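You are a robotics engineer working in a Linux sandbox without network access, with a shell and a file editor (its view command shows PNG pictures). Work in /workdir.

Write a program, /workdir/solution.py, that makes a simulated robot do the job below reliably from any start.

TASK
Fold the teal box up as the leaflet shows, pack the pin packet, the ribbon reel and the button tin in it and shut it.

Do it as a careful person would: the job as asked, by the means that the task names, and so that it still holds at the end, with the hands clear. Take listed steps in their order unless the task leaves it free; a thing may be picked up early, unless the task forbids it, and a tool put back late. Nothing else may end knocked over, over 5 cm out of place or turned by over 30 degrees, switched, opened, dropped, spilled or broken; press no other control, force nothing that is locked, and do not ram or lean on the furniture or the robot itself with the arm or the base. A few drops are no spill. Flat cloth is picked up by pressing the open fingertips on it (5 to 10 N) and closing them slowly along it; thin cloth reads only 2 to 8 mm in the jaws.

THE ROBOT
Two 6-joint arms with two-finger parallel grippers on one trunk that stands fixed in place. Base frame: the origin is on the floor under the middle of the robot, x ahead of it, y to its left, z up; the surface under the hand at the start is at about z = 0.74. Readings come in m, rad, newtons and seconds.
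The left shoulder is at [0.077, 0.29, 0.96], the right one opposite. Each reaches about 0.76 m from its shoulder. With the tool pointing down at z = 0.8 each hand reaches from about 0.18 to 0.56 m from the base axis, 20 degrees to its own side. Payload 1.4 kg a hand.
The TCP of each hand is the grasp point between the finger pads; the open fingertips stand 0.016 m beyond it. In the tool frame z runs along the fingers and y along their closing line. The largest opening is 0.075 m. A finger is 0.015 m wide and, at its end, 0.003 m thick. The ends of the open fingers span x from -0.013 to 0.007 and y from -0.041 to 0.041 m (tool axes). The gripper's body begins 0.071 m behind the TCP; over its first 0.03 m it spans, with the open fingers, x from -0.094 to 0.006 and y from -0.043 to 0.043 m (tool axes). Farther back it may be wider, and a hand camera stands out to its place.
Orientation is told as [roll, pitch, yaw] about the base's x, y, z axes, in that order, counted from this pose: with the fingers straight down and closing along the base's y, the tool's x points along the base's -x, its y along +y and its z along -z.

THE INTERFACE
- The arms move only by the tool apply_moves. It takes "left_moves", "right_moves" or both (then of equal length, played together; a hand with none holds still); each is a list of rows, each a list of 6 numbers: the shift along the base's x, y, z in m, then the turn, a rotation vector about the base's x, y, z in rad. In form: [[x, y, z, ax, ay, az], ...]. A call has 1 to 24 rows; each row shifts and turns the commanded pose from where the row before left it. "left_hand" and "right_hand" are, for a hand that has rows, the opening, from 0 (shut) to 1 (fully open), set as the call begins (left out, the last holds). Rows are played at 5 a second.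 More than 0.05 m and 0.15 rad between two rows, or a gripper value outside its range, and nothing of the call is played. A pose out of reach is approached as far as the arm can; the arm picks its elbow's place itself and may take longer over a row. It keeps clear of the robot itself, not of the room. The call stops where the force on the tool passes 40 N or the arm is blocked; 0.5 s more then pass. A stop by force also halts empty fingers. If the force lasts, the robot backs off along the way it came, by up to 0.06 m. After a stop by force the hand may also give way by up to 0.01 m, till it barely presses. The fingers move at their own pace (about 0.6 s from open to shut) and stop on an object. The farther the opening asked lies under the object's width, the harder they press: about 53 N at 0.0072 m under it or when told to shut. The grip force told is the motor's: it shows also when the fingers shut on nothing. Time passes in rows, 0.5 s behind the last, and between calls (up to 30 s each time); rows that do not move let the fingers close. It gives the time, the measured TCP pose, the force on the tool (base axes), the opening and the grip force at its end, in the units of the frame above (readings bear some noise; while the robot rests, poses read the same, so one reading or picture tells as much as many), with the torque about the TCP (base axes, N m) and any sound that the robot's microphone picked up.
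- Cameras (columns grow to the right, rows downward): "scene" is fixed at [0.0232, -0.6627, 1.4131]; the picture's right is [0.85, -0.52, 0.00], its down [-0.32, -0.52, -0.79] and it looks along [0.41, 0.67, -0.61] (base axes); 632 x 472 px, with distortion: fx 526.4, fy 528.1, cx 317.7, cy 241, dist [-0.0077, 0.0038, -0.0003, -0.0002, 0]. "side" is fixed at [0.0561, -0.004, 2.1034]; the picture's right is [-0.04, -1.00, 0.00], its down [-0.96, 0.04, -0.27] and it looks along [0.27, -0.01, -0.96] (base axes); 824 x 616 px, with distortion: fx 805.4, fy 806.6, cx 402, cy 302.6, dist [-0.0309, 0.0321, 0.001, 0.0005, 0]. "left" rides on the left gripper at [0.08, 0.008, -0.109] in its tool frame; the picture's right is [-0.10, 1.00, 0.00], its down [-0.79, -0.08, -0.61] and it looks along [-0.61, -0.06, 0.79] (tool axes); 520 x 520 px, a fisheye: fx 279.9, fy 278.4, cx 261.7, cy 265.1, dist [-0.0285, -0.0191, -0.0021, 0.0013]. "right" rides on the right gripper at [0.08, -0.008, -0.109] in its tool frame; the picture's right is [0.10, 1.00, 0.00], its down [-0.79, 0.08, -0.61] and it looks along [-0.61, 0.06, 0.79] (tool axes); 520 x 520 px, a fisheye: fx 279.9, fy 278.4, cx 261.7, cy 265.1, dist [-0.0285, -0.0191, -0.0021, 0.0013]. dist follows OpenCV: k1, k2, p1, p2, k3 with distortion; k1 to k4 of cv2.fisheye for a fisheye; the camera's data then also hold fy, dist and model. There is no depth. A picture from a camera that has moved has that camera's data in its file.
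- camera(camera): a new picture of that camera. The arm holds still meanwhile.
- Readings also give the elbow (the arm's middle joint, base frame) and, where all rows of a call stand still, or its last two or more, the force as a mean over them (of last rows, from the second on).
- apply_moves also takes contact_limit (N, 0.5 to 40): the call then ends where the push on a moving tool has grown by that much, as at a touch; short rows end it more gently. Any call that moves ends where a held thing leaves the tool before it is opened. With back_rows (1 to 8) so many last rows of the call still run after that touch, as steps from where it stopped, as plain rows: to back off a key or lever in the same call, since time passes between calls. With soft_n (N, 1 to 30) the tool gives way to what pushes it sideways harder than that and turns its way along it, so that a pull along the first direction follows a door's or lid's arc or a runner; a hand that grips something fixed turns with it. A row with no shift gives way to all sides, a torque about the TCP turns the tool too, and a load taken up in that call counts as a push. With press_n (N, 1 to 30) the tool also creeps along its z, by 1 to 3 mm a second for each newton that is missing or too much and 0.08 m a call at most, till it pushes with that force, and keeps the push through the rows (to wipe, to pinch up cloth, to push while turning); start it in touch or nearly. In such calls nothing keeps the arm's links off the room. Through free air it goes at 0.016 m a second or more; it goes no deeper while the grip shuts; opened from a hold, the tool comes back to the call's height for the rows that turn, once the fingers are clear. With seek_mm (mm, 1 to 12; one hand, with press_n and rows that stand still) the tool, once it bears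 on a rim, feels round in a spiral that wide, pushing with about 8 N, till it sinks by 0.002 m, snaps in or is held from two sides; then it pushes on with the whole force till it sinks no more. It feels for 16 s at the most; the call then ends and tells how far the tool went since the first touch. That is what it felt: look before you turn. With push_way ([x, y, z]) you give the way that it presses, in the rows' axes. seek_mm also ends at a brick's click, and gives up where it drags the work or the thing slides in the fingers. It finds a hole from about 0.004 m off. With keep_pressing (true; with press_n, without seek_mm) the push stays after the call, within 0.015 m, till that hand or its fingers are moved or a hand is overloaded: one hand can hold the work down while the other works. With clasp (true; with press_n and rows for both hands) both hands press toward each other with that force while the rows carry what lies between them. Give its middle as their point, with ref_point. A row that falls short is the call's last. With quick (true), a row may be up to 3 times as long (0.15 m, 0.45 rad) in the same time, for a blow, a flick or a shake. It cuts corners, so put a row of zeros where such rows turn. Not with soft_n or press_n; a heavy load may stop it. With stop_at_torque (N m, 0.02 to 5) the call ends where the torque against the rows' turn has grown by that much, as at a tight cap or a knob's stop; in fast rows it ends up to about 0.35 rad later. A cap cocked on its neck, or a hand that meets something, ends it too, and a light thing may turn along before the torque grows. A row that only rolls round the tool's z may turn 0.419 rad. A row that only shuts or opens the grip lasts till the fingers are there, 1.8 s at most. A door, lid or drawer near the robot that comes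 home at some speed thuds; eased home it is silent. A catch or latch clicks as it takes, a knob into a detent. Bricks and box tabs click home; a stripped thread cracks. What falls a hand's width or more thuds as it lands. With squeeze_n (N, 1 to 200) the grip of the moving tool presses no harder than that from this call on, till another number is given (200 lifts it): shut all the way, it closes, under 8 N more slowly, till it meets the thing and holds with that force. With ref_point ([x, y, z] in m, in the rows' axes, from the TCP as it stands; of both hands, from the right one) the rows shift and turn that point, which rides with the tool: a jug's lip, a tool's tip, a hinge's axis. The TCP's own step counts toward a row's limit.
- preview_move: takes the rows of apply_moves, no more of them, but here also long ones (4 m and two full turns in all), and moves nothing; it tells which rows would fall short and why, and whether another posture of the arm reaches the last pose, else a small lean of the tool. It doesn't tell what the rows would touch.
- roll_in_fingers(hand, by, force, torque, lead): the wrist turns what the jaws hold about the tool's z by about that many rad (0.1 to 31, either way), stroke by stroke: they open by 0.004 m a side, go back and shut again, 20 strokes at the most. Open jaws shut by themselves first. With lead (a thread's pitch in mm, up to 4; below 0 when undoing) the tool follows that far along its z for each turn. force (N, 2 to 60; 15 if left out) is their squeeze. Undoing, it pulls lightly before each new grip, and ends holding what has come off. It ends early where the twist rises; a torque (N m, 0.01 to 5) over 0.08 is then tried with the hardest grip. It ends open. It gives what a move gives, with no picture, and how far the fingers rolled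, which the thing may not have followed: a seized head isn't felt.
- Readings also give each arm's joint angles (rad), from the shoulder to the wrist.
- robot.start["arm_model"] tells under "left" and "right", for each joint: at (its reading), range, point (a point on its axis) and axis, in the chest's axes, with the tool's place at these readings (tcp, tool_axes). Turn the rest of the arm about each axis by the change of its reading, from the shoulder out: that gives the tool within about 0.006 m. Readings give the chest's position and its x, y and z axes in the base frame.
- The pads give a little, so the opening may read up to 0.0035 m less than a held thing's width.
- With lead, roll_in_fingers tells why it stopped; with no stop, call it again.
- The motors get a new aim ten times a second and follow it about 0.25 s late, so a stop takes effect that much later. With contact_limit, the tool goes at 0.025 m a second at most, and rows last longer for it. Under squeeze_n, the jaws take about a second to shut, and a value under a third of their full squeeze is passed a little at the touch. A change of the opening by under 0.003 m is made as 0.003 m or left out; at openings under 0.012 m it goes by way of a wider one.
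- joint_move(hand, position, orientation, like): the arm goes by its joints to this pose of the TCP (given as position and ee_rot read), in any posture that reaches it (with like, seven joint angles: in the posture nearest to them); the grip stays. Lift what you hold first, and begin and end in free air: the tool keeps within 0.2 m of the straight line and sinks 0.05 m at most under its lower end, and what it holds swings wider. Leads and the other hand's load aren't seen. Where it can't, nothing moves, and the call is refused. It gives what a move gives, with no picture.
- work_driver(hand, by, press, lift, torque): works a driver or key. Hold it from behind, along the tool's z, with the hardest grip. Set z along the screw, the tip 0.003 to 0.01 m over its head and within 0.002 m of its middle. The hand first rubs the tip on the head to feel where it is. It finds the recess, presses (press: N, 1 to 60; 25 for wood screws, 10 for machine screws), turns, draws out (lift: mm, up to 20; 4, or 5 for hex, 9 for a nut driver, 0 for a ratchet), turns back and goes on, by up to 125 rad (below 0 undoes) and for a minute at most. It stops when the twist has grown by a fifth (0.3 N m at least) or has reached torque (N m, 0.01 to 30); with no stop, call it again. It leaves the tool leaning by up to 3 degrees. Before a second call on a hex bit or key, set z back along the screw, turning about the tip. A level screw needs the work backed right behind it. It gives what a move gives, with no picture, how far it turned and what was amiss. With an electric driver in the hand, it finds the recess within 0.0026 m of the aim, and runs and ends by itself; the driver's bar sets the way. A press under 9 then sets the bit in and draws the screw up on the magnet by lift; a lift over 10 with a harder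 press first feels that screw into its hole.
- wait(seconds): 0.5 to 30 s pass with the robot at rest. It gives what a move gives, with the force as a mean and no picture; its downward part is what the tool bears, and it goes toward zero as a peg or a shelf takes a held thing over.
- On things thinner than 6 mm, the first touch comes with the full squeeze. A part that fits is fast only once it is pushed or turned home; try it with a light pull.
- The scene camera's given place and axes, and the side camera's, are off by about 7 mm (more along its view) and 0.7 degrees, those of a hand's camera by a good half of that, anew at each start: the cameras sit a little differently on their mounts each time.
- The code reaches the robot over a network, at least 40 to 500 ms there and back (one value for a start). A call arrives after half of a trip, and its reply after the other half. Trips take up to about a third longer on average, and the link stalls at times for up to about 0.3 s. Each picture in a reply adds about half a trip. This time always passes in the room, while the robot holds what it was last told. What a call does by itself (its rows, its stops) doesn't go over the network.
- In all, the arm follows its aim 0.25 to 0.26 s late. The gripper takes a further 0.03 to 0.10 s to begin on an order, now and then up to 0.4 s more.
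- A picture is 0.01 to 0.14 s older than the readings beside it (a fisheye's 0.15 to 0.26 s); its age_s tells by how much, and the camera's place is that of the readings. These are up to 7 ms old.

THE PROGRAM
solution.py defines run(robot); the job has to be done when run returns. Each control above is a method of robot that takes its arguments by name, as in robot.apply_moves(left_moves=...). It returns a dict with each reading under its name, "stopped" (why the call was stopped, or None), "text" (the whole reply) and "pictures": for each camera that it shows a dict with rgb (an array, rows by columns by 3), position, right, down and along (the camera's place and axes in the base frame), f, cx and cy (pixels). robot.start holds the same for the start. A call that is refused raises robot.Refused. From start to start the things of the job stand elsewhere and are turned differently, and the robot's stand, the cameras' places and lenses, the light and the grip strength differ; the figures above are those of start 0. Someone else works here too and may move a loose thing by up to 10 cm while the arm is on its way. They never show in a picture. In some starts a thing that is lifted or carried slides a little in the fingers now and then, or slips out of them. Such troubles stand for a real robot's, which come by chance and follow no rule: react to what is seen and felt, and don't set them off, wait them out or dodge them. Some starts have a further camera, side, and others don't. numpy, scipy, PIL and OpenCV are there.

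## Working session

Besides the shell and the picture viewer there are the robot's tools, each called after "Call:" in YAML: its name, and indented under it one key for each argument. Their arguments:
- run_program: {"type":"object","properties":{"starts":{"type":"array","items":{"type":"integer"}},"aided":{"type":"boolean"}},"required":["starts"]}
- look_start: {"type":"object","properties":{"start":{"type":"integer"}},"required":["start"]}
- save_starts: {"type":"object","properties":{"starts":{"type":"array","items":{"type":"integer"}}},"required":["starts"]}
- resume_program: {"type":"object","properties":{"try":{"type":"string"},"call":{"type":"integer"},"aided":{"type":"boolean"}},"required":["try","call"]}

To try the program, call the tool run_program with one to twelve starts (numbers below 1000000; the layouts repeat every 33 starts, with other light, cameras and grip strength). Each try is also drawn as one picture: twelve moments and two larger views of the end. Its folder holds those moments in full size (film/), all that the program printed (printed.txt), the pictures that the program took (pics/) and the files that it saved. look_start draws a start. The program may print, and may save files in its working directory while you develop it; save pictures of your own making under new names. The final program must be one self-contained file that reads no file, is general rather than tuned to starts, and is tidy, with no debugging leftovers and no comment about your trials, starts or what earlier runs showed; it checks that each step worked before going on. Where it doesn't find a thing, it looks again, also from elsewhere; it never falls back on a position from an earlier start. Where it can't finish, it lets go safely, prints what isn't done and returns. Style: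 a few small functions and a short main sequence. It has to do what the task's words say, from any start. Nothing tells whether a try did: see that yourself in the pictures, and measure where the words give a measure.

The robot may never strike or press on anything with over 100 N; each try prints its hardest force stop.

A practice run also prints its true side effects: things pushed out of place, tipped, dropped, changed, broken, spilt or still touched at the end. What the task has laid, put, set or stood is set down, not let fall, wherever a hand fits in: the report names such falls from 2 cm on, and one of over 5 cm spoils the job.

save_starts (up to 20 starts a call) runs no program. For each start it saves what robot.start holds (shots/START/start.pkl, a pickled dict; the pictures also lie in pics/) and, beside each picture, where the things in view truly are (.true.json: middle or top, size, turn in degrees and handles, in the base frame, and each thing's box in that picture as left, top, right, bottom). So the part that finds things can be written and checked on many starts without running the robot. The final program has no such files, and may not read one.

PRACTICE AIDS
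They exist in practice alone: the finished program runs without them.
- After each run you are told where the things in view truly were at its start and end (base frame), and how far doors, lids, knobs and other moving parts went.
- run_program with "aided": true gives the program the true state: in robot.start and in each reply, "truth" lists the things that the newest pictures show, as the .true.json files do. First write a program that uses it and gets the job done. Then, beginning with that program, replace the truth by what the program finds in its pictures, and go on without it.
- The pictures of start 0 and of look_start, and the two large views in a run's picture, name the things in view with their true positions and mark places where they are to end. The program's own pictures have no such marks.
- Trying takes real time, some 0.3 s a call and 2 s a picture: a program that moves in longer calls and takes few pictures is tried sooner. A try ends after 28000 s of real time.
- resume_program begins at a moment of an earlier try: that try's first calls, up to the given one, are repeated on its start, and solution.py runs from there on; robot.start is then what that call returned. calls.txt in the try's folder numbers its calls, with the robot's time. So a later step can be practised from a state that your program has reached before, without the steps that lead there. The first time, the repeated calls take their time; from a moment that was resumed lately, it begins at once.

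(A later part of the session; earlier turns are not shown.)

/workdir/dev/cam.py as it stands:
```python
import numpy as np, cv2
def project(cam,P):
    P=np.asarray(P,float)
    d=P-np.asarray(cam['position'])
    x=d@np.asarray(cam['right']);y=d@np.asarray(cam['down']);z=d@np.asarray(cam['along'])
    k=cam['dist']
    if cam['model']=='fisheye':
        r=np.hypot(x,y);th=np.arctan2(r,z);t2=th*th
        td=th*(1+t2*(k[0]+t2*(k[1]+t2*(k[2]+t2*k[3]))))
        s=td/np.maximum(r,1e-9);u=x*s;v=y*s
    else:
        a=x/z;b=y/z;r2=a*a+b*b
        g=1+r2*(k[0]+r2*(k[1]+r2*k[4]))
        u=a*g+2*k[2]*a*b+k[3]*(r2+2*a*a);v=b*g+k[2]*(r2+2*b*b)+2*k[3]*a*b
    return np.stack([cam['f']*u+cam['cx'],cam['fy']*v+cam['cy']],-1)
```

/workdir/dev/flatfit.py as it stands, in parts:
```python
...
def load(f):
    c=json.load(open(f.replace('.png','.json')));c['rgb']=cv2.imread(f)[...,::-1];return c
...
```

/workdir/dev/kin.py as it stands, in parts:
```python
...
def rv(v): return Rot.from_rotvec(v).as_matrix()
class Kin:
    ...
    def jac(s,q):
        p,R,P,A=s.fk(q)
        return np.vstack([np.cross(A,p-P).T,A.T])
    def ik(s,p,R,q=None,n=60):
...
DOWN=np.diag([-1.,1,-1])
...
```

View /workdir/view/a.png

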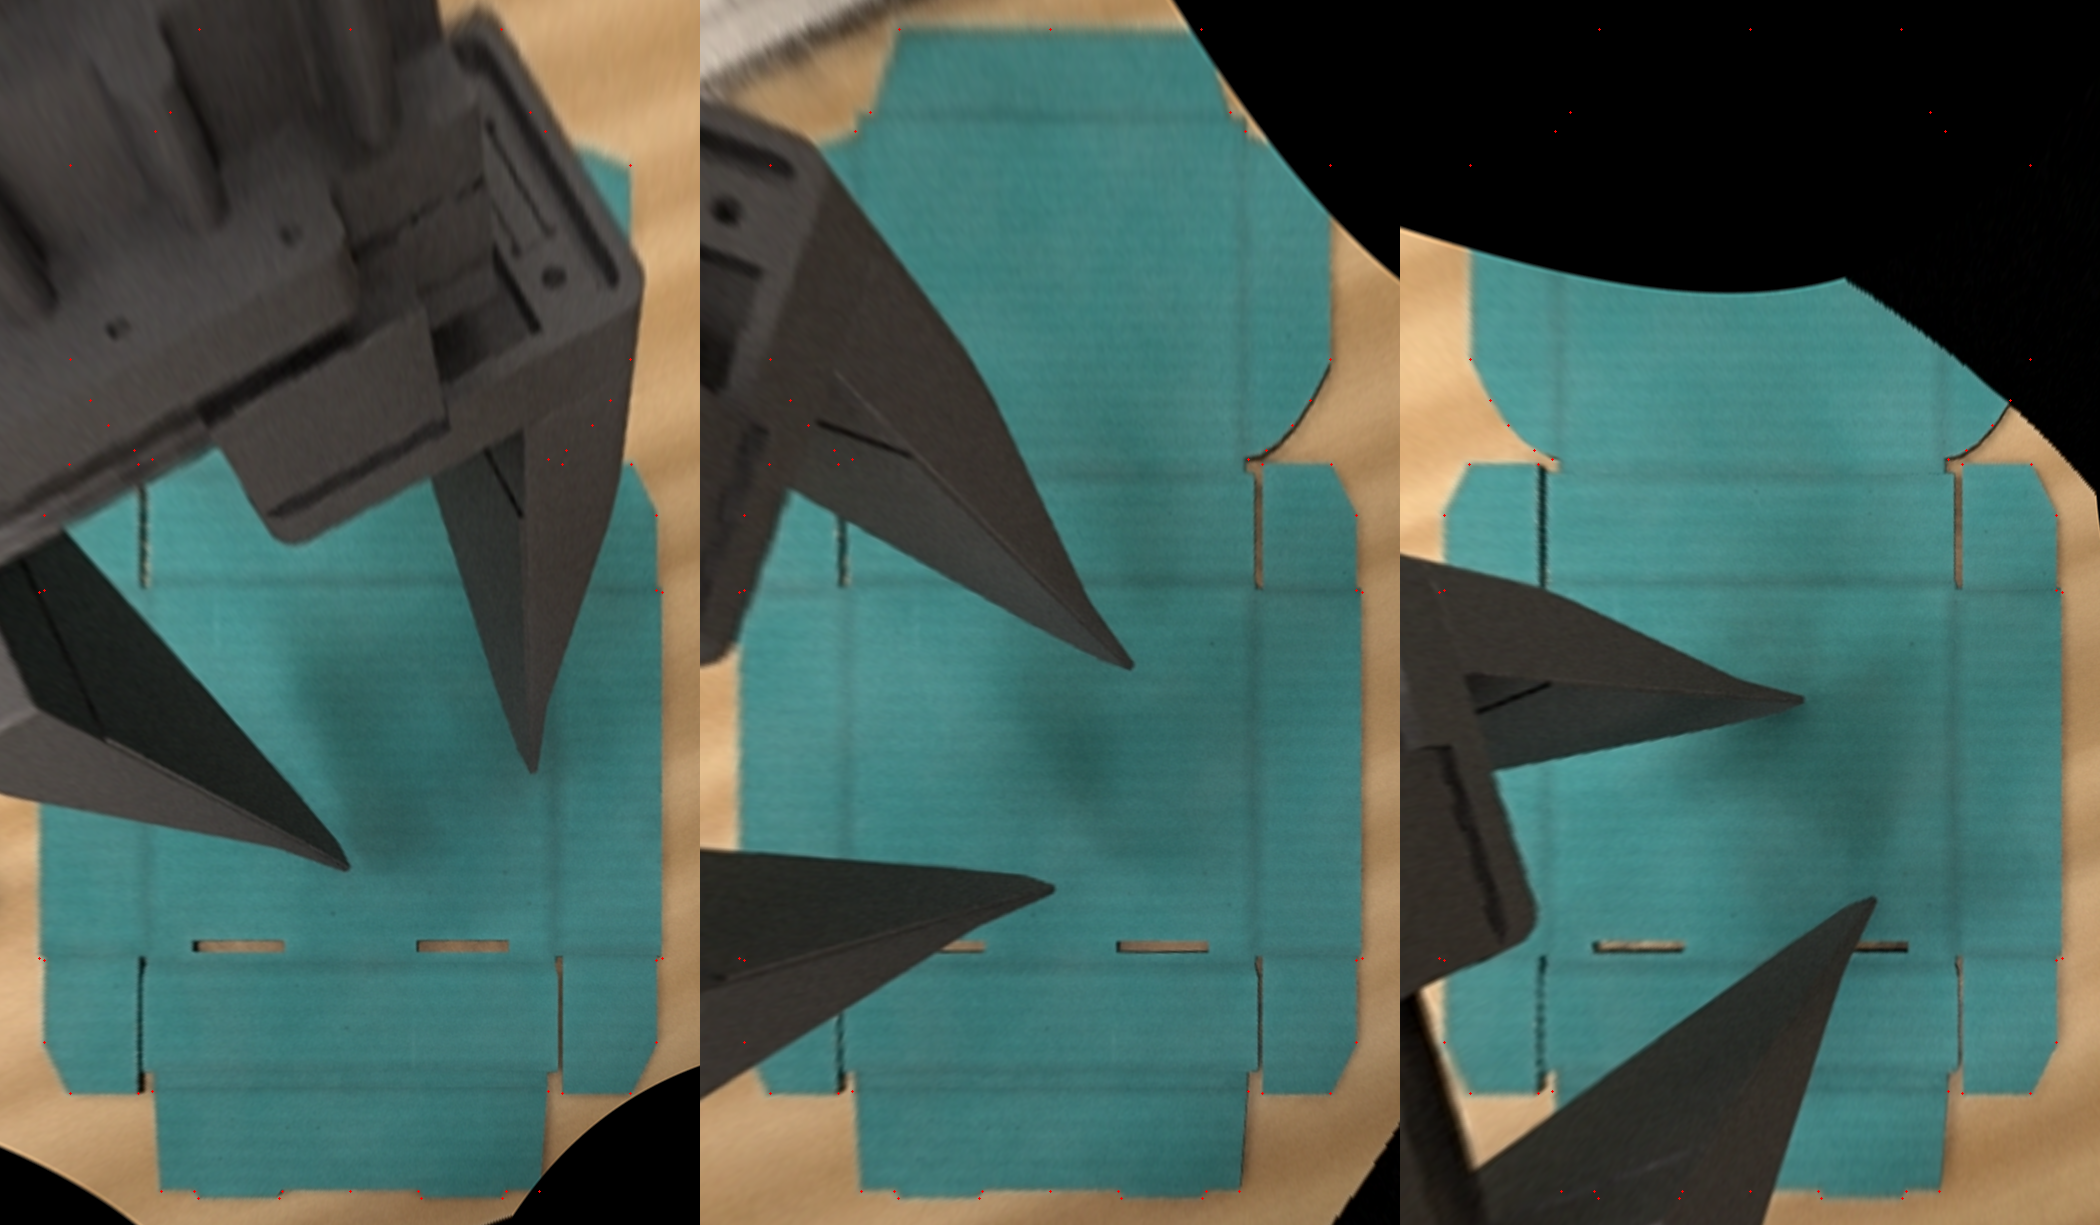

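```bash
cd /workdir; cat > solution.py <<'E'
import numpy as np, pickle, os, time, sys
sys.path.insert(0,'/workdir/dev')
from kin import *
def run(robot):
    st=robot.start;H=('left','right')
    K={h:Kin(st['arm_model'][h],np.array(st['chest position'])) for h in H}
    cmd={h:(np.array(st[h+'_position']),Rot.from_euler('xyz',st[h+'_ee_rot']).as_matrix()@DOWN) for h in H}
    log=[(dict(cmd),{k:v for k,v in st.items() if k!='pictures'})]
    def go(T,n=None,rest=1):
        rows={}
        for h in H:
            p0,R0=cmd[h];rows[h]=np.r_[T[h][0]-p0,Rot.from_matrix(T[h][1]@R0.T).as_rotvec()]
        n=n or int(max(max(np.linalg.norm(r[:3])/0.025,np.linalg.norm(r[3:])/0.1) for r in rows.values()))+1
        r=robot.apply_moves(**{h+'_moves':[list(rows[h]/n)]*n+[[0]*6]*rest for h in H})
        cmd.update(T);log.append((dict(cmd),r))
        if r['stopped']: print(r['stopped'])
    rng=np.random.default_rng(1)
    for k in range(4):
        T={}
        for h,s in zip(H,(1,-1)):
            T[h]=(np.array([rng.uniform(0.3,0.45),s*rng.uniform(0.13,0.2),0.86]),rv([-s*rng.uniform(0,0.5),-rng.uniform(0,0.3),rng.uniform(-0.3,0.3)])@DOWN)
        go(T)
        for j in range(10):
            a=[0.003,0.01,0.02][j%3]
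            go({h:(T[h][0]+a*rng.normal(size=3),rv(2*a*rng.normal(size=3))@T[h][1]) for h in H},n=[1,2,4][(j//3)%3])
        go(dict(cmd),n=8)
    # slow staircase
    for j in range(16):
        d=np.array([0,0,-0.003 if j<8 else 0.003])
        go({h:(cmd[h][0]+d,cmd[h][1]) for h in H},n=1,rest=0)
    pickle.dump(log,open('log.pkl','wb'))
E
```

```text
(no output)
```

Call:
run_program:
  starts: [24,4]

```text
start 24: the program crashed; ended at 21 s after 16 calls; force stops 0; side effects: none; picture: runs/004_start24/film.png
truly, at the start (base frame, m): teal box middle [0.421, -0.031, 0.741], turned -115.0 degrees; pin packet middle [0.479, 0.328, 0.756], turned 10.0 degrees; teal box inside top [0.423, -0.032, 0.743], turned -115.0 degrees; ribbon reel middle [0.494, 0.254, 0.756], turned -173.0 degrees; button tin middle [0.495, 0.178, 0.756], turned -1.0 degrees; teal box inner wall middle [0.287, 0.03, 0.741], turned to 0.0 degrees (shut 90.0, open 0.0); teal box right front ear middle [0.287, -0.083, 0.741], turned to -0.0 degrees (shut 90.0, open 0.0); teal box wall top middle [0.309, 0.02, 0.741], turned to -0.0 degrees (shut 90.0, open 0.0); teal box front wall middle [0.332, 0.01, 0.741], turned to -0.0 degrees (shut 90.0, open 0.0); teal box right side middle [0.378, -0.125, 0.741], turned to 0.0 degrees (shut 90.0, open 0.0); teal box left front ear middle [0.373, 0.104, 0.741], turned to -0.0 degrees (shut 90.0, open 0.0); teal box left side middle [0.464, 0.062, 0.741], turned to 0.0 degrees (shut 90.0, open 0.0); goods tray middle [0.489, 0.254, 0.745], turned 7.0 degrees; teal box right back ear middle [0.467, -0.166, 0.741], turned to 0.0 degrees (shut 90.0, open 0.0); teal box back wall middle [0.51, -0.072, 0.741], turned to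 -0.0 degrees (shut 90.0, open 0.0); teal box left back ear middle [0.553, 0.021, 0.741], turned to 0.0 degrees (shut 90.0, open 0.0)
truly, at the end (base frame, m): teal box middle [0.421, -0.031, 0.741], turned -115.0 degrees; pin packet middle [0.479, 0.328, 0.756], turned 10.0 degrees; teal box inside top [0.423, -0.032, 0.743], turned -115.0 degrees; ribbon reel middle [0.494, 0.254, 0.756], turned -173.0 degrees; button tin middle [0.495, 0.178, 0.756], turned -1.0 degrees; teal box left front ear middle [0.373, 0.104, 0.741], turned to -0.0 degrees (shut 90.0, open 0.0); teal box right side middle [0.378, -0.125, 0.741], turned to 0.0 degrees (shut 90.0, open 0.0); teal box right back ear middle [0.467, -0.166, 0.741], turned to 0.0 degrees (shut 90.0, open 0.0); goods tray middle [0.489, 0.254, 0.745], turned 7.0 degrees; teal box right front ear middle [0.287, -0.083, 0.741], turned to -0.0 degrees (shut 90.0, open 0.0); teal box left side middle [0.464, 0.062, 0.741], turned to 0.0 degrees (shut 90.0, open 0.0); teal box wall top middle [0.309, 0.02, 0.741], turned to -0.0 degrees (shut 90.0, open 0.0); teal box inner wall middle [0.287, 0.03, 0.741], turned to 0.0 degrees (shut 90.0, open 0.0); teal box front wall middle [0.332, 0.01, 0.741], turned to -0.0 degrees (shut 90.0, open 0.0); teal box back wall middle [0.51, -0.072, 0.741], turned to -0.0 degrees (shut 90.0, open 0.0); teal box right lid wing middle [0.558, -0.197, 0.741], turned to 0.0 degrees (shut 90.0, open 0.0)
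truly, parts that move: teal box inner wall turns from 90 (shut) to 0 (open) degrees: 0 at the start, 0 to 0 on the way, 0 at the end; teal box right front ear turns from 90 (shut) to 0 (open) degrees: -0 at the start, -0 to -0 on the way, -0 at the end; teal box wall top turns from 90 (shut) to 0 (open) degrees: -0 at the start, -0 to -0 on the way, -0 at the end; teal box front wall turns from 90 (shut) to 0 (open) degrees: -0 at the start, -0 to -0 on the way, -0 at the end; teal box right side turns from 90 (shut) to 0 (open) degrees: 0 at the start, 0 to 0 on the way, 0 at the end; teal box left front ear turns from 90 (shut) to 0 (open) degrees: -0 at the start, -0 to -0 on the way, -0 at the end; teal box left side turns from 90 (shut) to 0 (open) degrees: 0 at the start, 0 to 0 on the way, 0 at the end; teal box right back ear turns from 90 (shut) to 0 (open) degrees: 0 at the start, 0 to 0 on the way, 0 at the end
Traceback (most recent call last):
  File "solution.py", line 25, in run
    go({h:(T[h][0]+a*rng.normal(size=3),rv(2*a*rng.normal(size=3))@T[h][1]) for h in H},n=[1,2,4][(j//3)%3])
    ~~^^^^^^^^^^^^^^^^^^^^^^^^^^^^^^^^^^^^^^^^^^^^^^^^^^^^^^^^^^^^^^^^^^^^^^^^^^^^^^^^^^^^^^^^^^^^^^^^^^^^^^
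  File "solution.py", line 14, in go
    r=robot.apply_moves(**{h+'_moves':[list(rows[h]/n)]*n+[[0]*6]*rest for h in H})
Refused: row 1 steps farther than a row can; nothing moved

start 4: the program crashed; ended at 24 s after 16 calls; force stops 0; side effects: none; picture: runs/004_start4/film.png
truly, at the start (base frame, m): teal box middle [0.327, -0.017, 0.741], turned 176.0 degrees; pin packet middle [0.526, 0.308, 0.756], turned -7.0 degrees; teal box inside top [0.327, -0.019, 0.743], turned 176.0 degrees; ribbon reel middle [0.519, 0.233, 0.756], turned 170.0 degrees; button tin middle [0.497, 0.16, 0.756], turned -18.0 degrees; teal box right side middle [0.224, -0.01, 0.741], turned to 0.0 degrees (shut 90.0, open 0.0); teal box right back ear middle [0.217, -0.107, 0.741], turned to 0.0 degrees (shut 90.0, open 0.0); teal box back wall middle [0.32, -0.115, 0.741], turned to -0.0 degrees (shut 90.0, open 0.0); teal box right front ear middle [0.231, 0.09, 0.741], turned to -0.0 degrees (shut 90.0, open 0.0); teal box front wall middle [0.334, 0.081, 0.741], turned to -0.0 degrees (shut 90.0, open 0.0); teal box inner wall middle [0.337, 0.13, 0.741], turned to 0.0 degrees (shut 90.0, open 0.0); teal box wall top middle [0.335, 0.106, 0.741], turned to -0.0 degrees (shut 90.0, open 0.0); teal box left side middle [0.43, -0.024, 0.741], turned to 0.0 degrees (shut 90.0, open 0.0); teal box left back ear middle [0.423, -0.121, 0.741], turned to 0.0 degrees (shut 90.0, open 0.0); teal box right lid wing middle [0.22, -0.204, 0.741], turned to 0.0 degrees (shut 90.0, open 0.0); teal box lid middle [0.313, -0.208, 0.741], turned to 0.0 degrees (shut 90.0, open 0.0)
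truly, at the end (base frame, m): teal box middle [0.327, -0.017, 0.741], turned 176.0 degrees; pin packet middle [0.526, 0.308, 0.756], turned -7.0 degrees; teal box inside top [0.327, -0.019, 0.743], turned 176.0 degrees; ribbon reel middle [0.519, 0.233, 0.756], turned 170.0 degrees; button tin middle [0.497, 0.16, 0.756], turned -18.0 degrees; teal box left lid wing middle [0.406, -0.217, 0.741], turned to 0.0 degrees (shut 90.0, open 0.0); teal box inner wall middle [0.337, 0.13, 0.741], turned to 0.0 degrees (shut 90.0, open 0.0); teal box lid middle [0.313, -0.208, 0.741], turned to 0.0 degrees (shut 90.0, open 0.0); teal box wall top middle [0.335, 0.106, 0.741], turned to -0.0 degrees (shut 90.0, open 0.0); teal box left back ear middle [0.423, -0.121, 0.741], turned to 0.0 degrees (shut 90.0, open 0.0); teal box back wall middle [0.32, -0.115, 0.741], turned to -0.0 degrees (shut 90.0, open 0.0); teal box front wall middle [0.334, 0.081, 0.741], turned to -0.0 degrees (shut 90.0, open 0.0); teal box left front ear middle [0.436, 0.076, 0.741], turned to -0.0 degrees (shut 90.0, open 0.0); teal box lid flap middle [0.307, -0.296, 0.741], turned to 0.0 degrees (shut 90.0, open 0.0); goods tray middle [0.514, 0.234, 0.745], turned -10.0 degrees; teal box right lid wing middle [0.22, -0.204, 0.741], turned to 0.0 degrees (shut 90.0, open 0.0)
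truly, parts that move: teal box right side turns from 90 (shut) to 0 (open) degrees: 0 at the start, 0 to 0 on the way, 0 at the end; teal box right back ear turns from 90 (shut) to 0 (open) degrees: 0 at the start, 0 to 0 on the way, 0 at the end; teal box back wall turns from 90 (shut) to 0 (open) degrees: -0 at the start, -0 to -0 on the way, -0 at the end; teal box right front ear turns from 90 (shut) to 0 (open) degrees: -0 at the start, -0 to -0 on the way, -0 at the end; teal box front wall turns from 90 (shut) to 0 (open) degrees: -0 at the start, -0 to -0 on the way, -0 at the end; teal box inner wall turns from 90 (shut) to 0 (open) degrees: 0 at the start, 0 to 0 on the way, 0 at the end; teal box wall top turns from 90 (shut) to 0 (open) degrees: -0 at the start, -0 to -0 on the way, -0 at the end; teal box left side turns from 90 (shut) to 0 (open) degrees: 0 at the start, 0 to 0 on the way, 0 at the end
Traceback (most recent call last):
  File "solution.py", line 25, in run
    go({h:(T[h][0]+a*rng.normal(size=3),rv(2*a*rng.normal(size=3))@T[h][1]) for h in H},n=[1,2,4][(j//3)%3])
    ~~^^^^^^^^^^^^^^^^^^^^^^^^^^^^^^^^^^^^^^^^^^^^^^^^^^^^^^^^^^^^^^^^^^^^^^^^^^^^^^^^^^^^^^^^^^^^^^^^^^^^^^
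  File "solution.py", line 14, in go
    r=robot.apply_moves(**{h+'_moves':[list(rows[h]/n)]*n+[[0]*6]*rest for h in H})
Refused: row 1 steps farther than a row can; nothing moved
```

```bash
cd /workdir; sed -i 's/        n=n or int(\(.*\))+1/        n=max(n or 1,int(\1)+1)/' solution.py; grep -n "n=max" solution.py
```

```text
13:        n=max(n or 1,int(max(max(np.linalg.norm(r[:3])/0.025,np.linalg.norm(r[3:])/0.1) for r in rows.values()))+1)
```

Call:
run_program:
  starts: [24]
  aided: true

```text
start 24: the program ran to its end; ended at 80 s after 64 calls; force stops 0; side effects: none; picture: runs/005_start24/film.png
truly, at the start (base frame, m): teal box middle [0.421, -0.031, 0.741], turned -115.0 degrees; pin packet middle [0.479, 0.328, 0.756], turned 10.0 degrees; teal box inside top [0.423, -0.032, 0.743], turned -115.0 degrees; ribbon reel middle [0.494, 0.254, 0.756], turned -173.0 degrees; button tin middle [0.495, 0.178, 0.756], turned -1.0 degrees; teal box inner wall middle [0.287, 0.03, 0.741], turned to 0.0 degrees (shut 90.0, open 0.0); teal box right front ear middle [0.287, -0.083, 0.741], turned to -0.0 degrees (shut 90.0, open 0.0); teal box wall top middle [0.309, 0.02, 0.741], turned to -0.0 degrees (shut 90.0, open 0.0); teal box front wall middle [0.332, 0.01, 0.741], turned to -0.0 degrees (shut 90.0, open 0.0); teal box right side middle [0.378, -0.125, 0.741], turned to 0.0 degrees (shut 90.0, open 0.0); teal box left front ear middle [0.373, 0.104, 0.741], turned to -0.0 degrees (shut 90.0, open 0.0); teal box left side middle [0.464, 0.062, 0.741], turned to 0.0 degrees (shut 90.0, open 0.0); goods tray middle [0.489, 0.254, 0.745], turned 7.0 degrees; teal box right back ear middle [0.467, -0.166, 0.741], turned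 to 0.0 degrees (shut 90.0, open 0.0); teal box back wall middle [0.51, -0.072, 0.741], turned to -0.0 degrees (shut 90.0, open 0.0); teal box left back ear middle [0.553, 0.021, 0.741], turned to 0.0 degrees (shut 90.0, open 0.0)
truly, at the end (base frame, m): teal box middle [0.421, -0.031, 0.741], turned -115.0 degrees; pin packet middle [0.479, 0.328, 0.756], turned 10.0 degrees; teal box inside top [0.423, -0.032, 0.743], turned -115.0 degrees; ribbon reel middle [0.494, 0.254, 0.756], turned -173.0 degrees; button tin middle [0.495, 0.178, 0.756], turned -1.0 degrees; teal box right back ear middle [0.467, -0.166, 0.741], turned to 0.0 degrees (shut 90.0, open 0.0); teal box left front ear middle [0.373, 0.104, 0.741], turned to -0.0 degrees (shut 90.0, open 0.0); teal box right side middle [0.378, -0.125, 0.741], turned to 0.0 degrees (shut 90.0, open 0.0); teal box right lid wing middle [0.558, -0.197, 0.741], turned to 0.0 degrees (shut 90.0, open 0.0); teal box back wall middle [0.51, -0.072, 0.741], turned to -0.0 degrees (shut 90.0, open 0.0); goods tray middle [0.489, 0.254, 0.745], turned 7.0 degrees; teal box inner wall middle [0.287, 0.03, 0.741], turned to 0.0 degrees (shut 90.0, open 0.0); teal box wall top middle [0.309, 0.02, 0.741], turned to -0.0 degrees (shut 90.0, open 0.0); teal box left side middle [0.464, 0.062, 0.741], turned to 0.0 degrees (shut 90.0, open 0.0); teal box front wall middle [0.332, 0.01, 0.741], turned to -0.0 degrees (shut 90.0, open 0.0); teal box lid middle [0.595, -0.111, 0.741], turned to 0.0 degrees (shut 90.0, open 0.0)
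truly, parts that move: teal box inner wall turns from 90 (shut) to 0 (open) degrees: 0 at the start, 0 to 0 on the way, 0 at the end; teal box right front ear turns from 90 (shut) to 0 (open) degrees: -0 at the start, -0 to -0 on the way, -0 at the end; teal box wall top turns from 90 (shut) to 0 (open) degrees: -0 at the start, -0 to -0 on the way, -0 at the end; teal box front wall turns from 90 (shut) to 0 (open) degrees: -0 at the start, -0 to -0 on the way, -0 at the end; teal box right side turns from 90 (shut) to 0 (open) degrees: 0 at the start, 0 to 0 on the way, 0 at the end; teal box left front ear turns from 90 (shut) to 0 (open) degrees: -0 at the start, -0 to -0 on the way, -0 at the end; teal box left side turns from 90 (shut) to 0 (open) degrees: 0 at the start, 0 to 0 on the way, 0 at the end; teal box right back ear turns from 90 (shut) to 0 (open) degrees: 0 at the start, 0 to 0 on the way, 0 at the end
```

```bash
cd /workdir; cat > dev/fr.py <<'E'
import pickle,sys
sys.path.insert(0,'dev')
from kin import *
log=pickle.load(open(sys.argv[1]+'/log.pkl','rb'));st=log[0][1]
np.set_printoptions(linewidth=200,suppress=True)
from PIL import Image,ImageDraw
im=Image.new('RGB',(1500,500),'white');D=ImageDraw.Draw(im)
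for ih,h in enumerate(['left','right']):
    K=Kin(st['arm_model'][h],np.array(st['chest position']));q0=None
    for i,(c,r) in enumerate(log):
        qc,e=K.ik(*c[h]);qm,e2=K.ik(np.array(r[h+'_position']),Rot.from_euler('xyz',r[h+'_ee_rot']).as_matrix()@DOWN)
        qr=np.array(r[h+'_joint angles'])[[0,1,3,4,5,6]]
        if q0 is not None:
            if h=='right' and (i<14 or i>46): print(i,'dq',np.round(1000*(qr-q0)).astype(int),'err',np.round(1000*(qc-qr)).astype(int),'fk',np.round(1000*(qm-qr)).astype(int),r[h+'_wrist_force'])
            for j in range(6):
                x=125+250*j+np.clip((qr-q0)[j]*1000,-100,100);y=125+250*ih-(qc-qr)[j]*3000
                D.ellipse([x-2,y-2,x+2,y+2],fill='red');D.line([25+250*j,125+250*ih,225+250*j,125+250*ih],fill='gray');D.line([125+250*j,125+250*ih-60,125+250*j,125+250*ih+60],fill='gray')
        q0=qr
im.save('view/a.png')
E
python3 dev/fr.py runs/005_start24
```

```text
1 dq [-598 -162  590 -648 -113 -272] err [-10  -2  22 -21 -22 -17] fk [-1  1  1 -2 -1 -1] [0.2, 0.1, 0.0]
2 dq [  0   0   7 -16  -4  -5] err [-12   2  20 -14 -16 -12] fk [-1  2  1  0 -2 -3] [1.0, 0.3, 0.7]
3 dq [  5  -5 -33  68   0 -25] err [  2 -20 -20  19   0 -15] fk [ 1  1 -1  1  2  2] [-0.2, -0.9, -0.8]
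4 dq [-14 -68 148 -73   4   0] err [ -6 -19   9 -14  13  -4] fk [1 0 1 1 1 0] [1.7, 1.1, -0.6]
5 dq [   0   59 -106    7   -4    2] err [ -4  18 -16  15 -13   7] fk [ 0 -1  0  0  1  0] [-1.3, -0.5, 0.3]
6 dq [-14  -3  24 -26 -15  -2] err [ -7 -12  10 -15 -16  -9] fk [ 0  1 -1  0  0  1] [1.1, 1.0, -0.1]
7 dq [-63   1   0  49  -2 -66] err [ -5   6  -3   8  -7 -11] fk [ 0  1  0 -1 -1 -1] [0.0, 0.2, 0.3]
8 dq [ 70   2 -19  -4  -2  66] err [  9  12 -10 -16   1  18] fk [1 1 0 1 1 0] [-1.7, -1.4, 0.1]
9 dq [19  5  0 -1 -2 16] err [  8  13   2 -14 -12  15] fk [-1  1  1 -1  0 -1] [-1.0, -0.5, 0.4]
10 dq [ 37  -1  11 -49   6  21] err [  8 -13  14 -13  13  13] fk [ 0  1 -1  1 -1  1] [1.1, -0.5, -0.3]
11 dq [-56  15  -6  -2   0 -21] err [ -9  19 -20  12  -8 -14] fk [-1  2  1  0 -2  0] [-1.5, -0.1, -0.3]
12 dq [-2  0  0  0  0  0] err [ -7  19 -20  12  -8 -14] fk [ 1  1  1 -1 -1  0] [-1.3, -0.1, 0.9]
13 dq [ -78   54  -68    2 -142  -93] err [-11  23 -15   8 -23 -15] fk [ 0  1  2 -2  0  3] [-1.2, 0.1, -0.7]
47 dq [  34 -188  288 -107  -14    2] err [ 10 -26  25 -26 -17  11] fk [ 1  0  2 -1  0  0] [2.3, -0.5, 0.1]
48 dq [ 0  0  3 -5  0  0] err [ 10 -26  22 -21 -17  11] fk [ 2  0  1 -1  1  0] [1.9, 0.1, -0.1]
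49 dq [ 0  0  6 -9  0  0] err [ 10 -22  22 -22 -17  11] fk [ 2  0  1 -1  1  1] [2.7, -1.5, 0.6]
50 dq [  2   0   8 -12   0   0] err [  8 -18  20 -21 -17  11] fk [ 0 -1  2 -1  1  1] [2.5, 0.5, 0.8]
51 dq [  0   0   7 -10   0   0] err [  8 -14  19 -21 -17  11] fk [ 0 -1  1 -3  1  1] [1.7, 0.5, -0.6]
52 dq [  0   0   9 -11   0   0] err [  8  -9  16 -20 -17  11] fk [ 0  0  0 -1  1  1] [0.8, -1.3, 0.7]
53 dq [  0   0   5 -10   0   0] err [  8  -5  16 -20 -17  11] fk [ 0  1 -1  2  0 -1] [1.0, -0.1, 0.2]
54 dq [  0   1   7 -13   0   0] err [  8  -2  15 -17 -17  11] fk [ 0 -1  1  0 -1 -1] [1.6, 0.7, 1.1]
55 dq [ 0  0  2 -8  0  0] err [  8   3  18 -18 -17  11] fk [ 0 -1  2 -2  0 -1] [-0.1, 0.3, 0.2]
56 dq [  0   0   7 -11   0   0] err [  8   8  16 -17 -17  11] fk [ 1 -1  2 -2 -1  1] [1.0, 0.0, 0.6]
57 dq [0 0 0 0 0 0] err [  8   3  11  -7 -17  11] fk [ 1  0  1 -2 -1  1] [0.2, 0.1, 0.3]
58 dq [0 0 0 0 0 0] err [  8  -2   6   2 -17  11] fk [ 1 -1  2 -1 -1  1] [0.2, 0.1, 0.3]
59 dq [0 0 0 2 0 0] err [  8  -6   0  10 -17  11] fk [ 1 -2  2 -3 -1  1] [-0.4, -1.1, -0.3]
60 dq [ 0  0 -2 11 -1  0] err [  8 -10  -3   9 -16  11] fk [ 1  1 -1  1  0 -1] [0.1, 0.0, -0.8]
61 dq [ 0 -1  0 12  0  0] err [  8 -14  -9   7 -16  11] fk [ 1  0  1 -1  1  1] [-0.9, 0.0, -1.0]
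62 dq [ 0  0 -8 10  0  0] err [  8 -18  -7   7 -16  11] fk [1 0 1 0 1 1] [-1.0, -0.6, 0.5]
63 dq [ 2  0  0 11  0  0] err [  6 -22 -13   7 -16  11] fk [ 0 -1  0 -2  2  1] [-0.5, -0.1, -0.9]
64 dq [-2  0 -9 10  0  0] err [  8 -26 -10   7 -16  11] fk [ 1 -2  2 -2 -1  0] [0.4, 0.7, -1.6]
```

View /workdir/view/a.png

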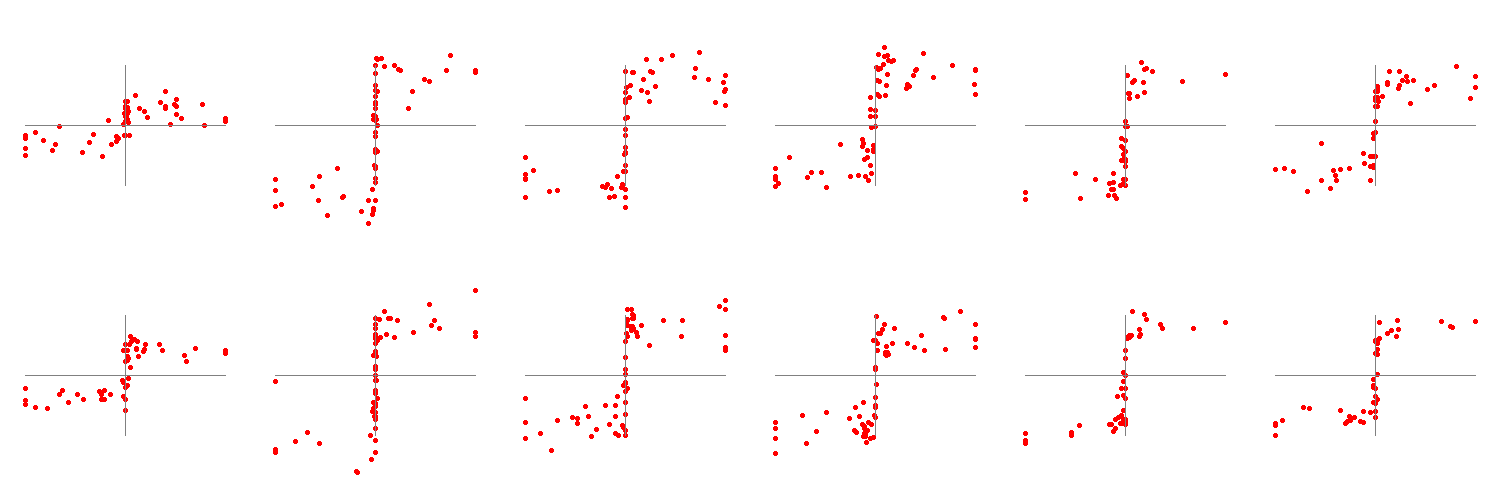

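```bash
cd /workdir; cat > dev/kp.py <<'E'
import pickle,sys
sys.path.insert(0,'dev')
from kin import *
log=pickle.load(open(sys.argv[1]+'/log.pkl','rb'));st=log[0][1]
np.set_printoptions(linewidth=200,suppress=True,precision=3)
for h in ['left','right']:
    K=Kin(st['arm_model'][h],np.array(st['chest position']));E=[];T=[];DQ=[];q0=None;Q=[]
    for i,(c,r) in enumerate(log):
        qc,e=K.ik(*c[h]);qr=np.array(r[h+'_joint angles'])[[0,1,3,4,5,6]]
        if q0 is not None:
            E.append(qc-qr);T.append(K.jac(qr).T@np.r_[r[h+'_wrist_force'],r[h+'_torque']]);DQ.append(qr-q0);Q.append(qr)
        q0=qr
    E=np.array(E);T=np.array(T);DQ=np.array(DQ)
    for j in range(6):
        a=np.polyfit(E[:,j],T[:,j],1);m=np.abs(DQ[:,j])>0.004
        b=np.linalg.lstsq(np.c_[np.sign(DQ[m,j]),np.ones(m.sum())],E[m,j],rcond=None)[0]
        print(h,j,a,np.std(T[:,j]-np.polyval(a,E[:,j])).round(3),'band,off',b*1000,np.std(E[m,j]-b[0]*np.sign(DQ[m,j])-b[1]).round(4))
E
python3 dev/kp.py runs/005_start24
```

```text
left 0 [-9.95 -0.01] 0.183 band,off [ 4.956 -0.386] 0.0034
left 1 [0.75  0.015] 0.247 band,off [20.575 -3.422] 0.0046
left 2 [-21.839  -0.079] 0.282 band,off [17.229 -2.284] 0.0044
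left 3 [ 5.794 -0.064] 0.266 band,off [14.403  2.954] 0.0065
left 4 [-2.722  0.001] 0.092 band,off [16.726 -2.095] 0.005
left 5 [-1.879 -0.005] 0.039 band,off [14.482 -0.713] 0.0036
right 0 [-10.247  -0.006] 0.194 band,off [8.035 0.576] 0.0022
right 1 [3.151 0.012] 0.246 band,off [20.145 -2.897] 0.006
right 2 [-28.08    0.055] 0.258 band,off [16.038  0.535] 0.0045
right 3 [10.215  0.049] 0.303 band,off [14.853 -2.902] 0.0041
right 4 [-1.32   0.017] 0.084 band,off [16.017 -0.228] 0.0039
right 5 [-1.366 -0.007] 0.038 band,off [15.217  0.454] 0.0022
```

```bash
cd /workdir; python3 -c "
import cv2,numpy as np
ims=[cv2.imread(f)[200:400,70:450] for f in ['runs/003_start24/pics/000_right.png','shots/5/pics/000_left.png']]
im=np.vstack(ims).astype(float); im=(255*(im/255)**0.7).astype(np.uint8)
cv2.imwrite('view/a.png',cv2.resize(im,None,fx=3,fy=3,interpolation=cv2.INTER_CUBIC))
"
python3 - <<'E'
import pickle,sys
sys.path.insert(0,'/workdir/dev')
from kin import *
np.set_printoptions(precision=4,suppress=True)
for h in ['left','right']:
  M=[];I=[]
  for s in range(33):
    d=pickle.load(open(f'/workdir/shots/{s}/start.pkl','rb'));c=d['pictures'][h]
    R=Rot.from_euler('xyz',d[h+'_ee_rot']).as_matrix()@DOWN
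    M.append([R.T@(c['position']-d[h+'_position'])]+[R.T@c[k] for k in ('right','down','along')]);I.append([c['f'],c['fy'],c['cx'],c['cy']])
  print(np.mean(M,0),np.std(M,0).max(1),np.mean(I,0),np.std(I,0))
E
```

```text
[[ 0.0801  0.0079 -0.1089]
 [-0.0974  0.9953 -0.0001]
 [-0.7869 -0.0771 -0.6122]
 [-0.6093 -0.0595  0.7907]] [0.0002 0.0013 0.0013 0.0011] [279.9 278.4 261.7 265.1] [0. 0. 0. 0.]
[[ 0.08   -0.0079 -0.1098]
 [ 0.0975  0.9952 -0.    ]
 [-0.7871  0.0771 -0.612 ]
 [-0.6091  0.0597  0.7908]] [0.0006 0.001  0.001  0.0009] [279.9 278.4 261.7 265.1] [0. 0. 0. 0.]
```

View /workdir/view/a.png

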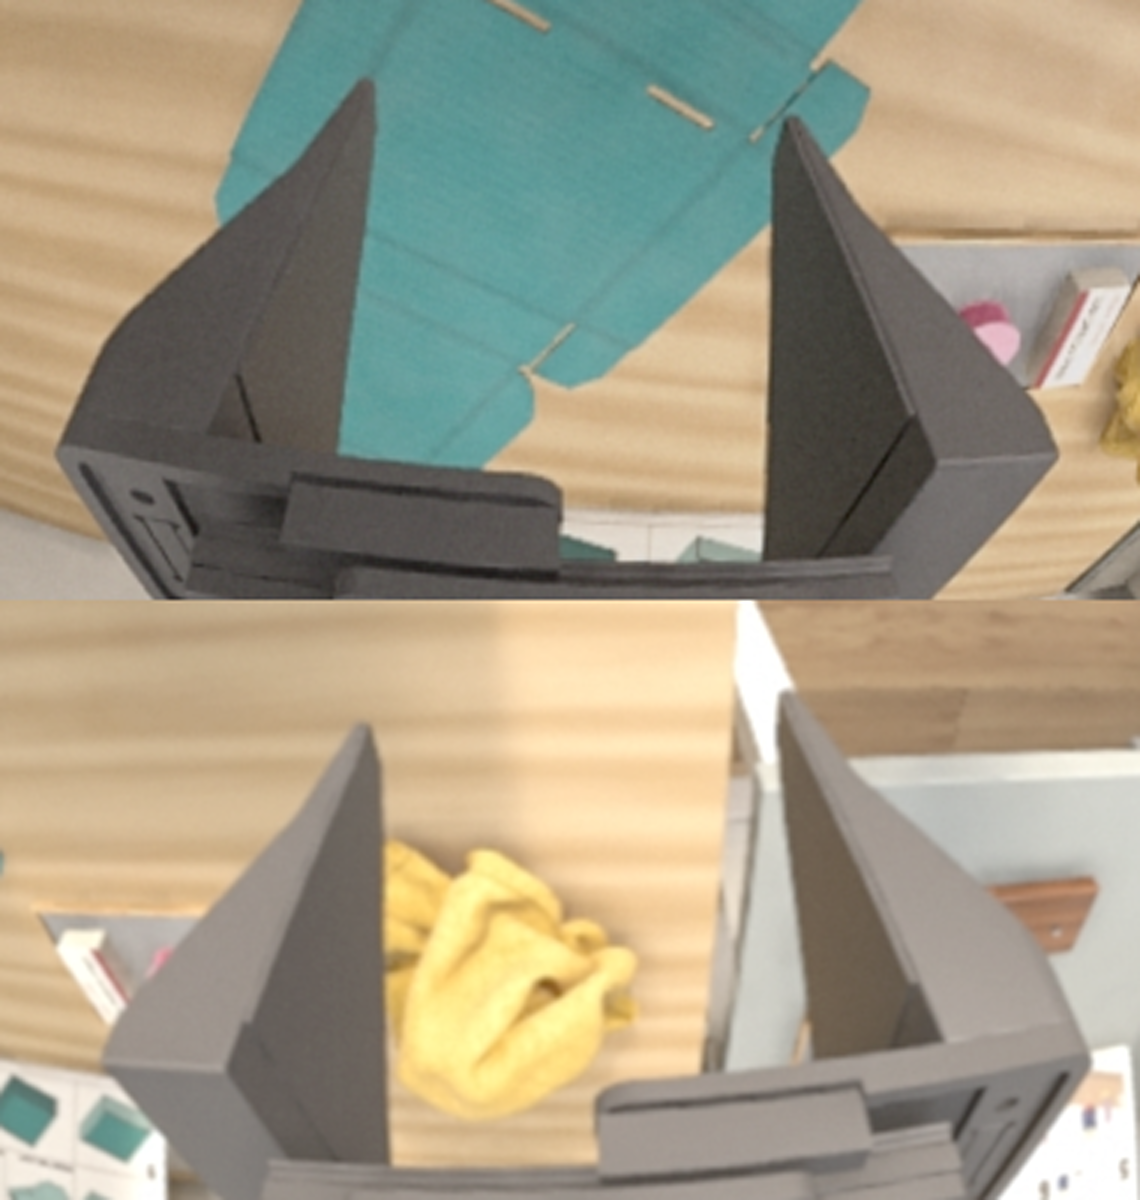

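```bash
cd /workdir; cat > dev/fing.py <<'E'
import pickle,sys,cv2
sys.path.insert(0,'/workdir/dev')
from kin import *
from cam import project
from scipy.optimize import least_squares
from scipy.ndimage import map_coordinates
np.set_printoptions(precision=2,suppress=True,linewidth=200)
Z=np.array([15,10,5,0,-5,-10,-15,-20,-25,-30,-35,-40,-45,-50.])
def nominal(h,c):
    s=1 if h=='right' else -1
    A=Rot.from_matrix(np.array([[0.0975*s,0.9952,0],[-0.787,0.0771*s,-0.6121],[-0.6092,0.0596*s,0.7908]])).as_matrix()
    c=dict(c);c['position']=np.array([0.08,-0.008*s,-0.109]);c['right'],c['down'],c['along']=A;return c
def moved(cam,x):
    c=dict(cam);R=rv(x[3:6]);c['position']=np.array(cam['position'])+x[:3]
    for k in ('right','down','along'): c[k]=R@np.array(cam[k])
    return c
def ray(c,uv):
    a=(uv[0]-c['cx'])/c['f'];b=(uv[1]-c['cy'])/c['fy'];td=np.hypot(a,b);th=td;k=c['dist']
    for _ in range(8): t2=th*th;th=td/(1+t2*(k[0]+t2*(k[1]+t2*(k[2]+t2*k[3]))))
    return np.sin(th)*(a*c['right']+b*c['down'])/td+np.cos(th)*c['along']
def pts(t):
    n=len(Z);P=[];T=[]
    zz=np.arange(14,-50,-2.);zi=zz[zz>-28]
    for s in (1,-1):
        for f,z in ((lambda z:np.c_[0*z+6,s*np.interp(-z,-Z,t[:n]),z],zz),(lambda z:np.c_[np.interp(-z,-Z,t[n:2*n]),0*z+s*37.5,z],zi)):
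            P.append(f(z));T.append(f(z-0.5)-f(z))
        P.append([[6,s*38.7,t[-1]]]*3);T.append([[0,0.5,0]]*3)
    return np.vstack(P)/1000,np.vstack(T)/1000
cams=[]
for s in range(33):
    d=pickle.load(open(f'/workdir/shots/{s}/start.pkl','rb'))
    for h in ('left','right'): cams.append(nominal(h,d['pictures'][h]))
c=cams[2*24+1];c['rgb']=cv2.imread('/workdir/runs/003_start24/pics/000_right.png')[...,::-1]
def hit(uv,ax,v):
    r=ray(c,(70+uv[0]/3,200+uv[1]/3));return 1000*(c['position']+r*(v-c['position'][ax])/r[ax])
O=np.array([hit(u,0,0.006) for u in [(797,120),(850,190),(900,248),(1040,405),(1055,450)]]);I=np.array([hit(u,1,0.0375) for u in [(785,120),(774,170),(768,350),(762,555)]])
O2=np.array([hit(u,0,0.006) for u in [(362,80),(295,165),(125,320),(60,448)]]);I2=np.array([hit(u,1,-0.0375) for u in [(373,82),(376,130),(340,450)]])
print(O,I,O2,I2,sep='\n')
t=np.r_[np.interp(-Z,[-16,0,40,60],[40,45,64,68]),np.interp(-Z,[-16,-5,20],[3,-8,-25]),16]
t[:len(Z)]=(np.interp(-Z,-O[:,2],O[:,1])-np.interp(-Z,-O2[:,2],O2[:,1]))/2
t[len(Z):-1]=np.interp(-Z,[-16,-12,0,30],[2,-7,-14,-38])
X=np.zeros((len(cams),6))
def meas(c,x,t,rng):
    P,T=pts(t);cc=moved(c,x);uv=project(cc,P);d=project(cc,P+T)-uv;n=np.c_[d[:,1],-d[:,0]];n/=np.linalg.norm(n,axis=1)[:,None]
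    s=np.arange(-rng-.5,rng+.6,0.5);G=uv[:,None]+n[:,None]*s[None,:,None]
    w=cv2.GaussianBlur(c['rgb'].astype(np.float32),(0,0),0.7)
    v=np.stack([map_coordinates(w[...,k],[G[...,1],G[...,0]],order=1) for k in range(3)],-1)
    g=v[:,2:]-v[:,:-2];g=np.linalg.norm(g-0.7*g.mean(-1,keepdims=True),axis=-1);j=np.clip(g.argmax(1),1,g.shape[1]-2);i=np.arange(len(j))
    a,b,e=g[i,j-1],g[i,j],g[i,j+1];off=np.clip(0.5*(a-e)/np.minimum(a-2*b+e,-1e-3),-1,1)
    return uv+n*(s[1+j]+0.5*off)[:,None],n,(b>4)*1.0
for rng in [12,10,7,5,3,2,2,2]:
    M=[];P,_=pts(t)
    for k,c in enumerate(cams):
        tg,n,w=meas(c,X[k],t,rng);M.append((tg,n,w))
        r=least_squares(lambda x:np.r_[w*((project(moved(c,x),P)-tg)*n).sum(1),x[:3]/0.003,x[3:]/0.005],X[k],loss='soft_l1',f_scale=0.5);X[k]=r.x
    X-=X.mean(0);t0=t.copy()
    f=lambda t:np.concatenate([w*((project(moved(c,x),pts(t)[0])-tg)*n).sum(1) for c,x,(tg,n,w) in zip(cams,X,M)]+[(t-t0)*0.1])
    r=least_squares(f,t,loss='soft_l1',f_scale=0.5,max_nfev=8);t=r.x
    print(rng,np.median(np.abs(r.fun)),X.std(0)*1000)
print(Z,t[:len(Z)],t[len(Z):],sep='\n');print(X[49]*1000)
print(np.array([np.mean(np.abs(w*((project(moved(c,x),pts(t)[0])-tg)*n).sum(1))) for c,x,(tg,n,w) in zip(cams,X,M)]))
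pickle.dump((t,X),open('/workdir/dev/fing.pkl','wb'))
E
python3 dev/fing.py
```

```text
[[  6.    38.93  14.07]
 [  6.    43.64  -5.95]
 [  6.    48.3  -19.77]
 [  6.    61.02 -50.71]
 [  6.    60.43 -58.32]]
[[  4.43  37.5   16.24]
 [ -5.69  37.5   14.63]
 [-27.92  37.5  -10.3 ]
 [-48.46  37.5  -41.66]]
[[  6.   -38.    15.31]
 [  6.   -42.94 -10.8 ]
 [  6.   -57.1  -45.56]
 [  6.   -58.07 -66.13]]
[[  1.82 -37.5   21.85]
 [ -9.42 -37.5   22.77]
 [-44.   -37.5  -27.03]]
12 0.28304549927237455 [ 3.14  2.19  3.98  9.2  10.31  5.58]
10 0.22610795377063184 [ 3.09  2.83  3.82 10.3   8.98  8.67]
7 0.24566106732887386 [3.07 2.83 3.7  9.09 7.91 9.2 ]
5 0.24121059193772898 [3.19 2.22 3.68 6.18 8.14 3.01]
3 0.23231263530253451 [3.16 2.22 3.74 5.8  7.41 3.1 ]
2 0.22565728578942015 [3.13 2.2  3.8  4.96 6.4  3.02]
2 0.22545307323196484 [3.11 2.2  3.81 4.7  6.12 3.03]
2 0.22703945725677183 [3.1  2.2  3.79 4.62 5.98 2.91]
[ 15.  10.   5.   0.  -5. -10. -15. -20. -25. -30. -35. -40. -45. -50.]
[40.28 41.17 42.05 42.93 43.8  44.69 46.41 48.58 50.64 52.74 54.82 56.89 58.96 60.79]
[ -5.55 -10.18 -14.77 -18.74 -21.92 -25.06 -28.26 -31.49 -34.77 -38.06 -38.   -38.   -38.   -38.    15.53]
[ 2.29 -0.78 -3.45  0.87 -3.36 -2.21]
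[0.28 0.25 0.25 0.25 0.29 0.31 0.26 0.31 0.25 0.29 0.29 0.28 0.27 0.24 0.26 0.35 0.3  0.25 0.28 0.27 0.26 0.27 0.29 0.24 0.3  0.25 0.32 0.26 0.36 0.26 0.31 0.27 0.32 0.24 0.46 0.24 0.28 0.26 0.33
 0.27 0.32 0.32 0.28 0.24 0.27 0.26 0.26 0.24 0.31 0.24 0.25 0.26 0.28 0.23 0.32 0.25 0.28 0.3  0.28 0.25 0.31 0.25 0.28 0.44 0.25 0.24]
```

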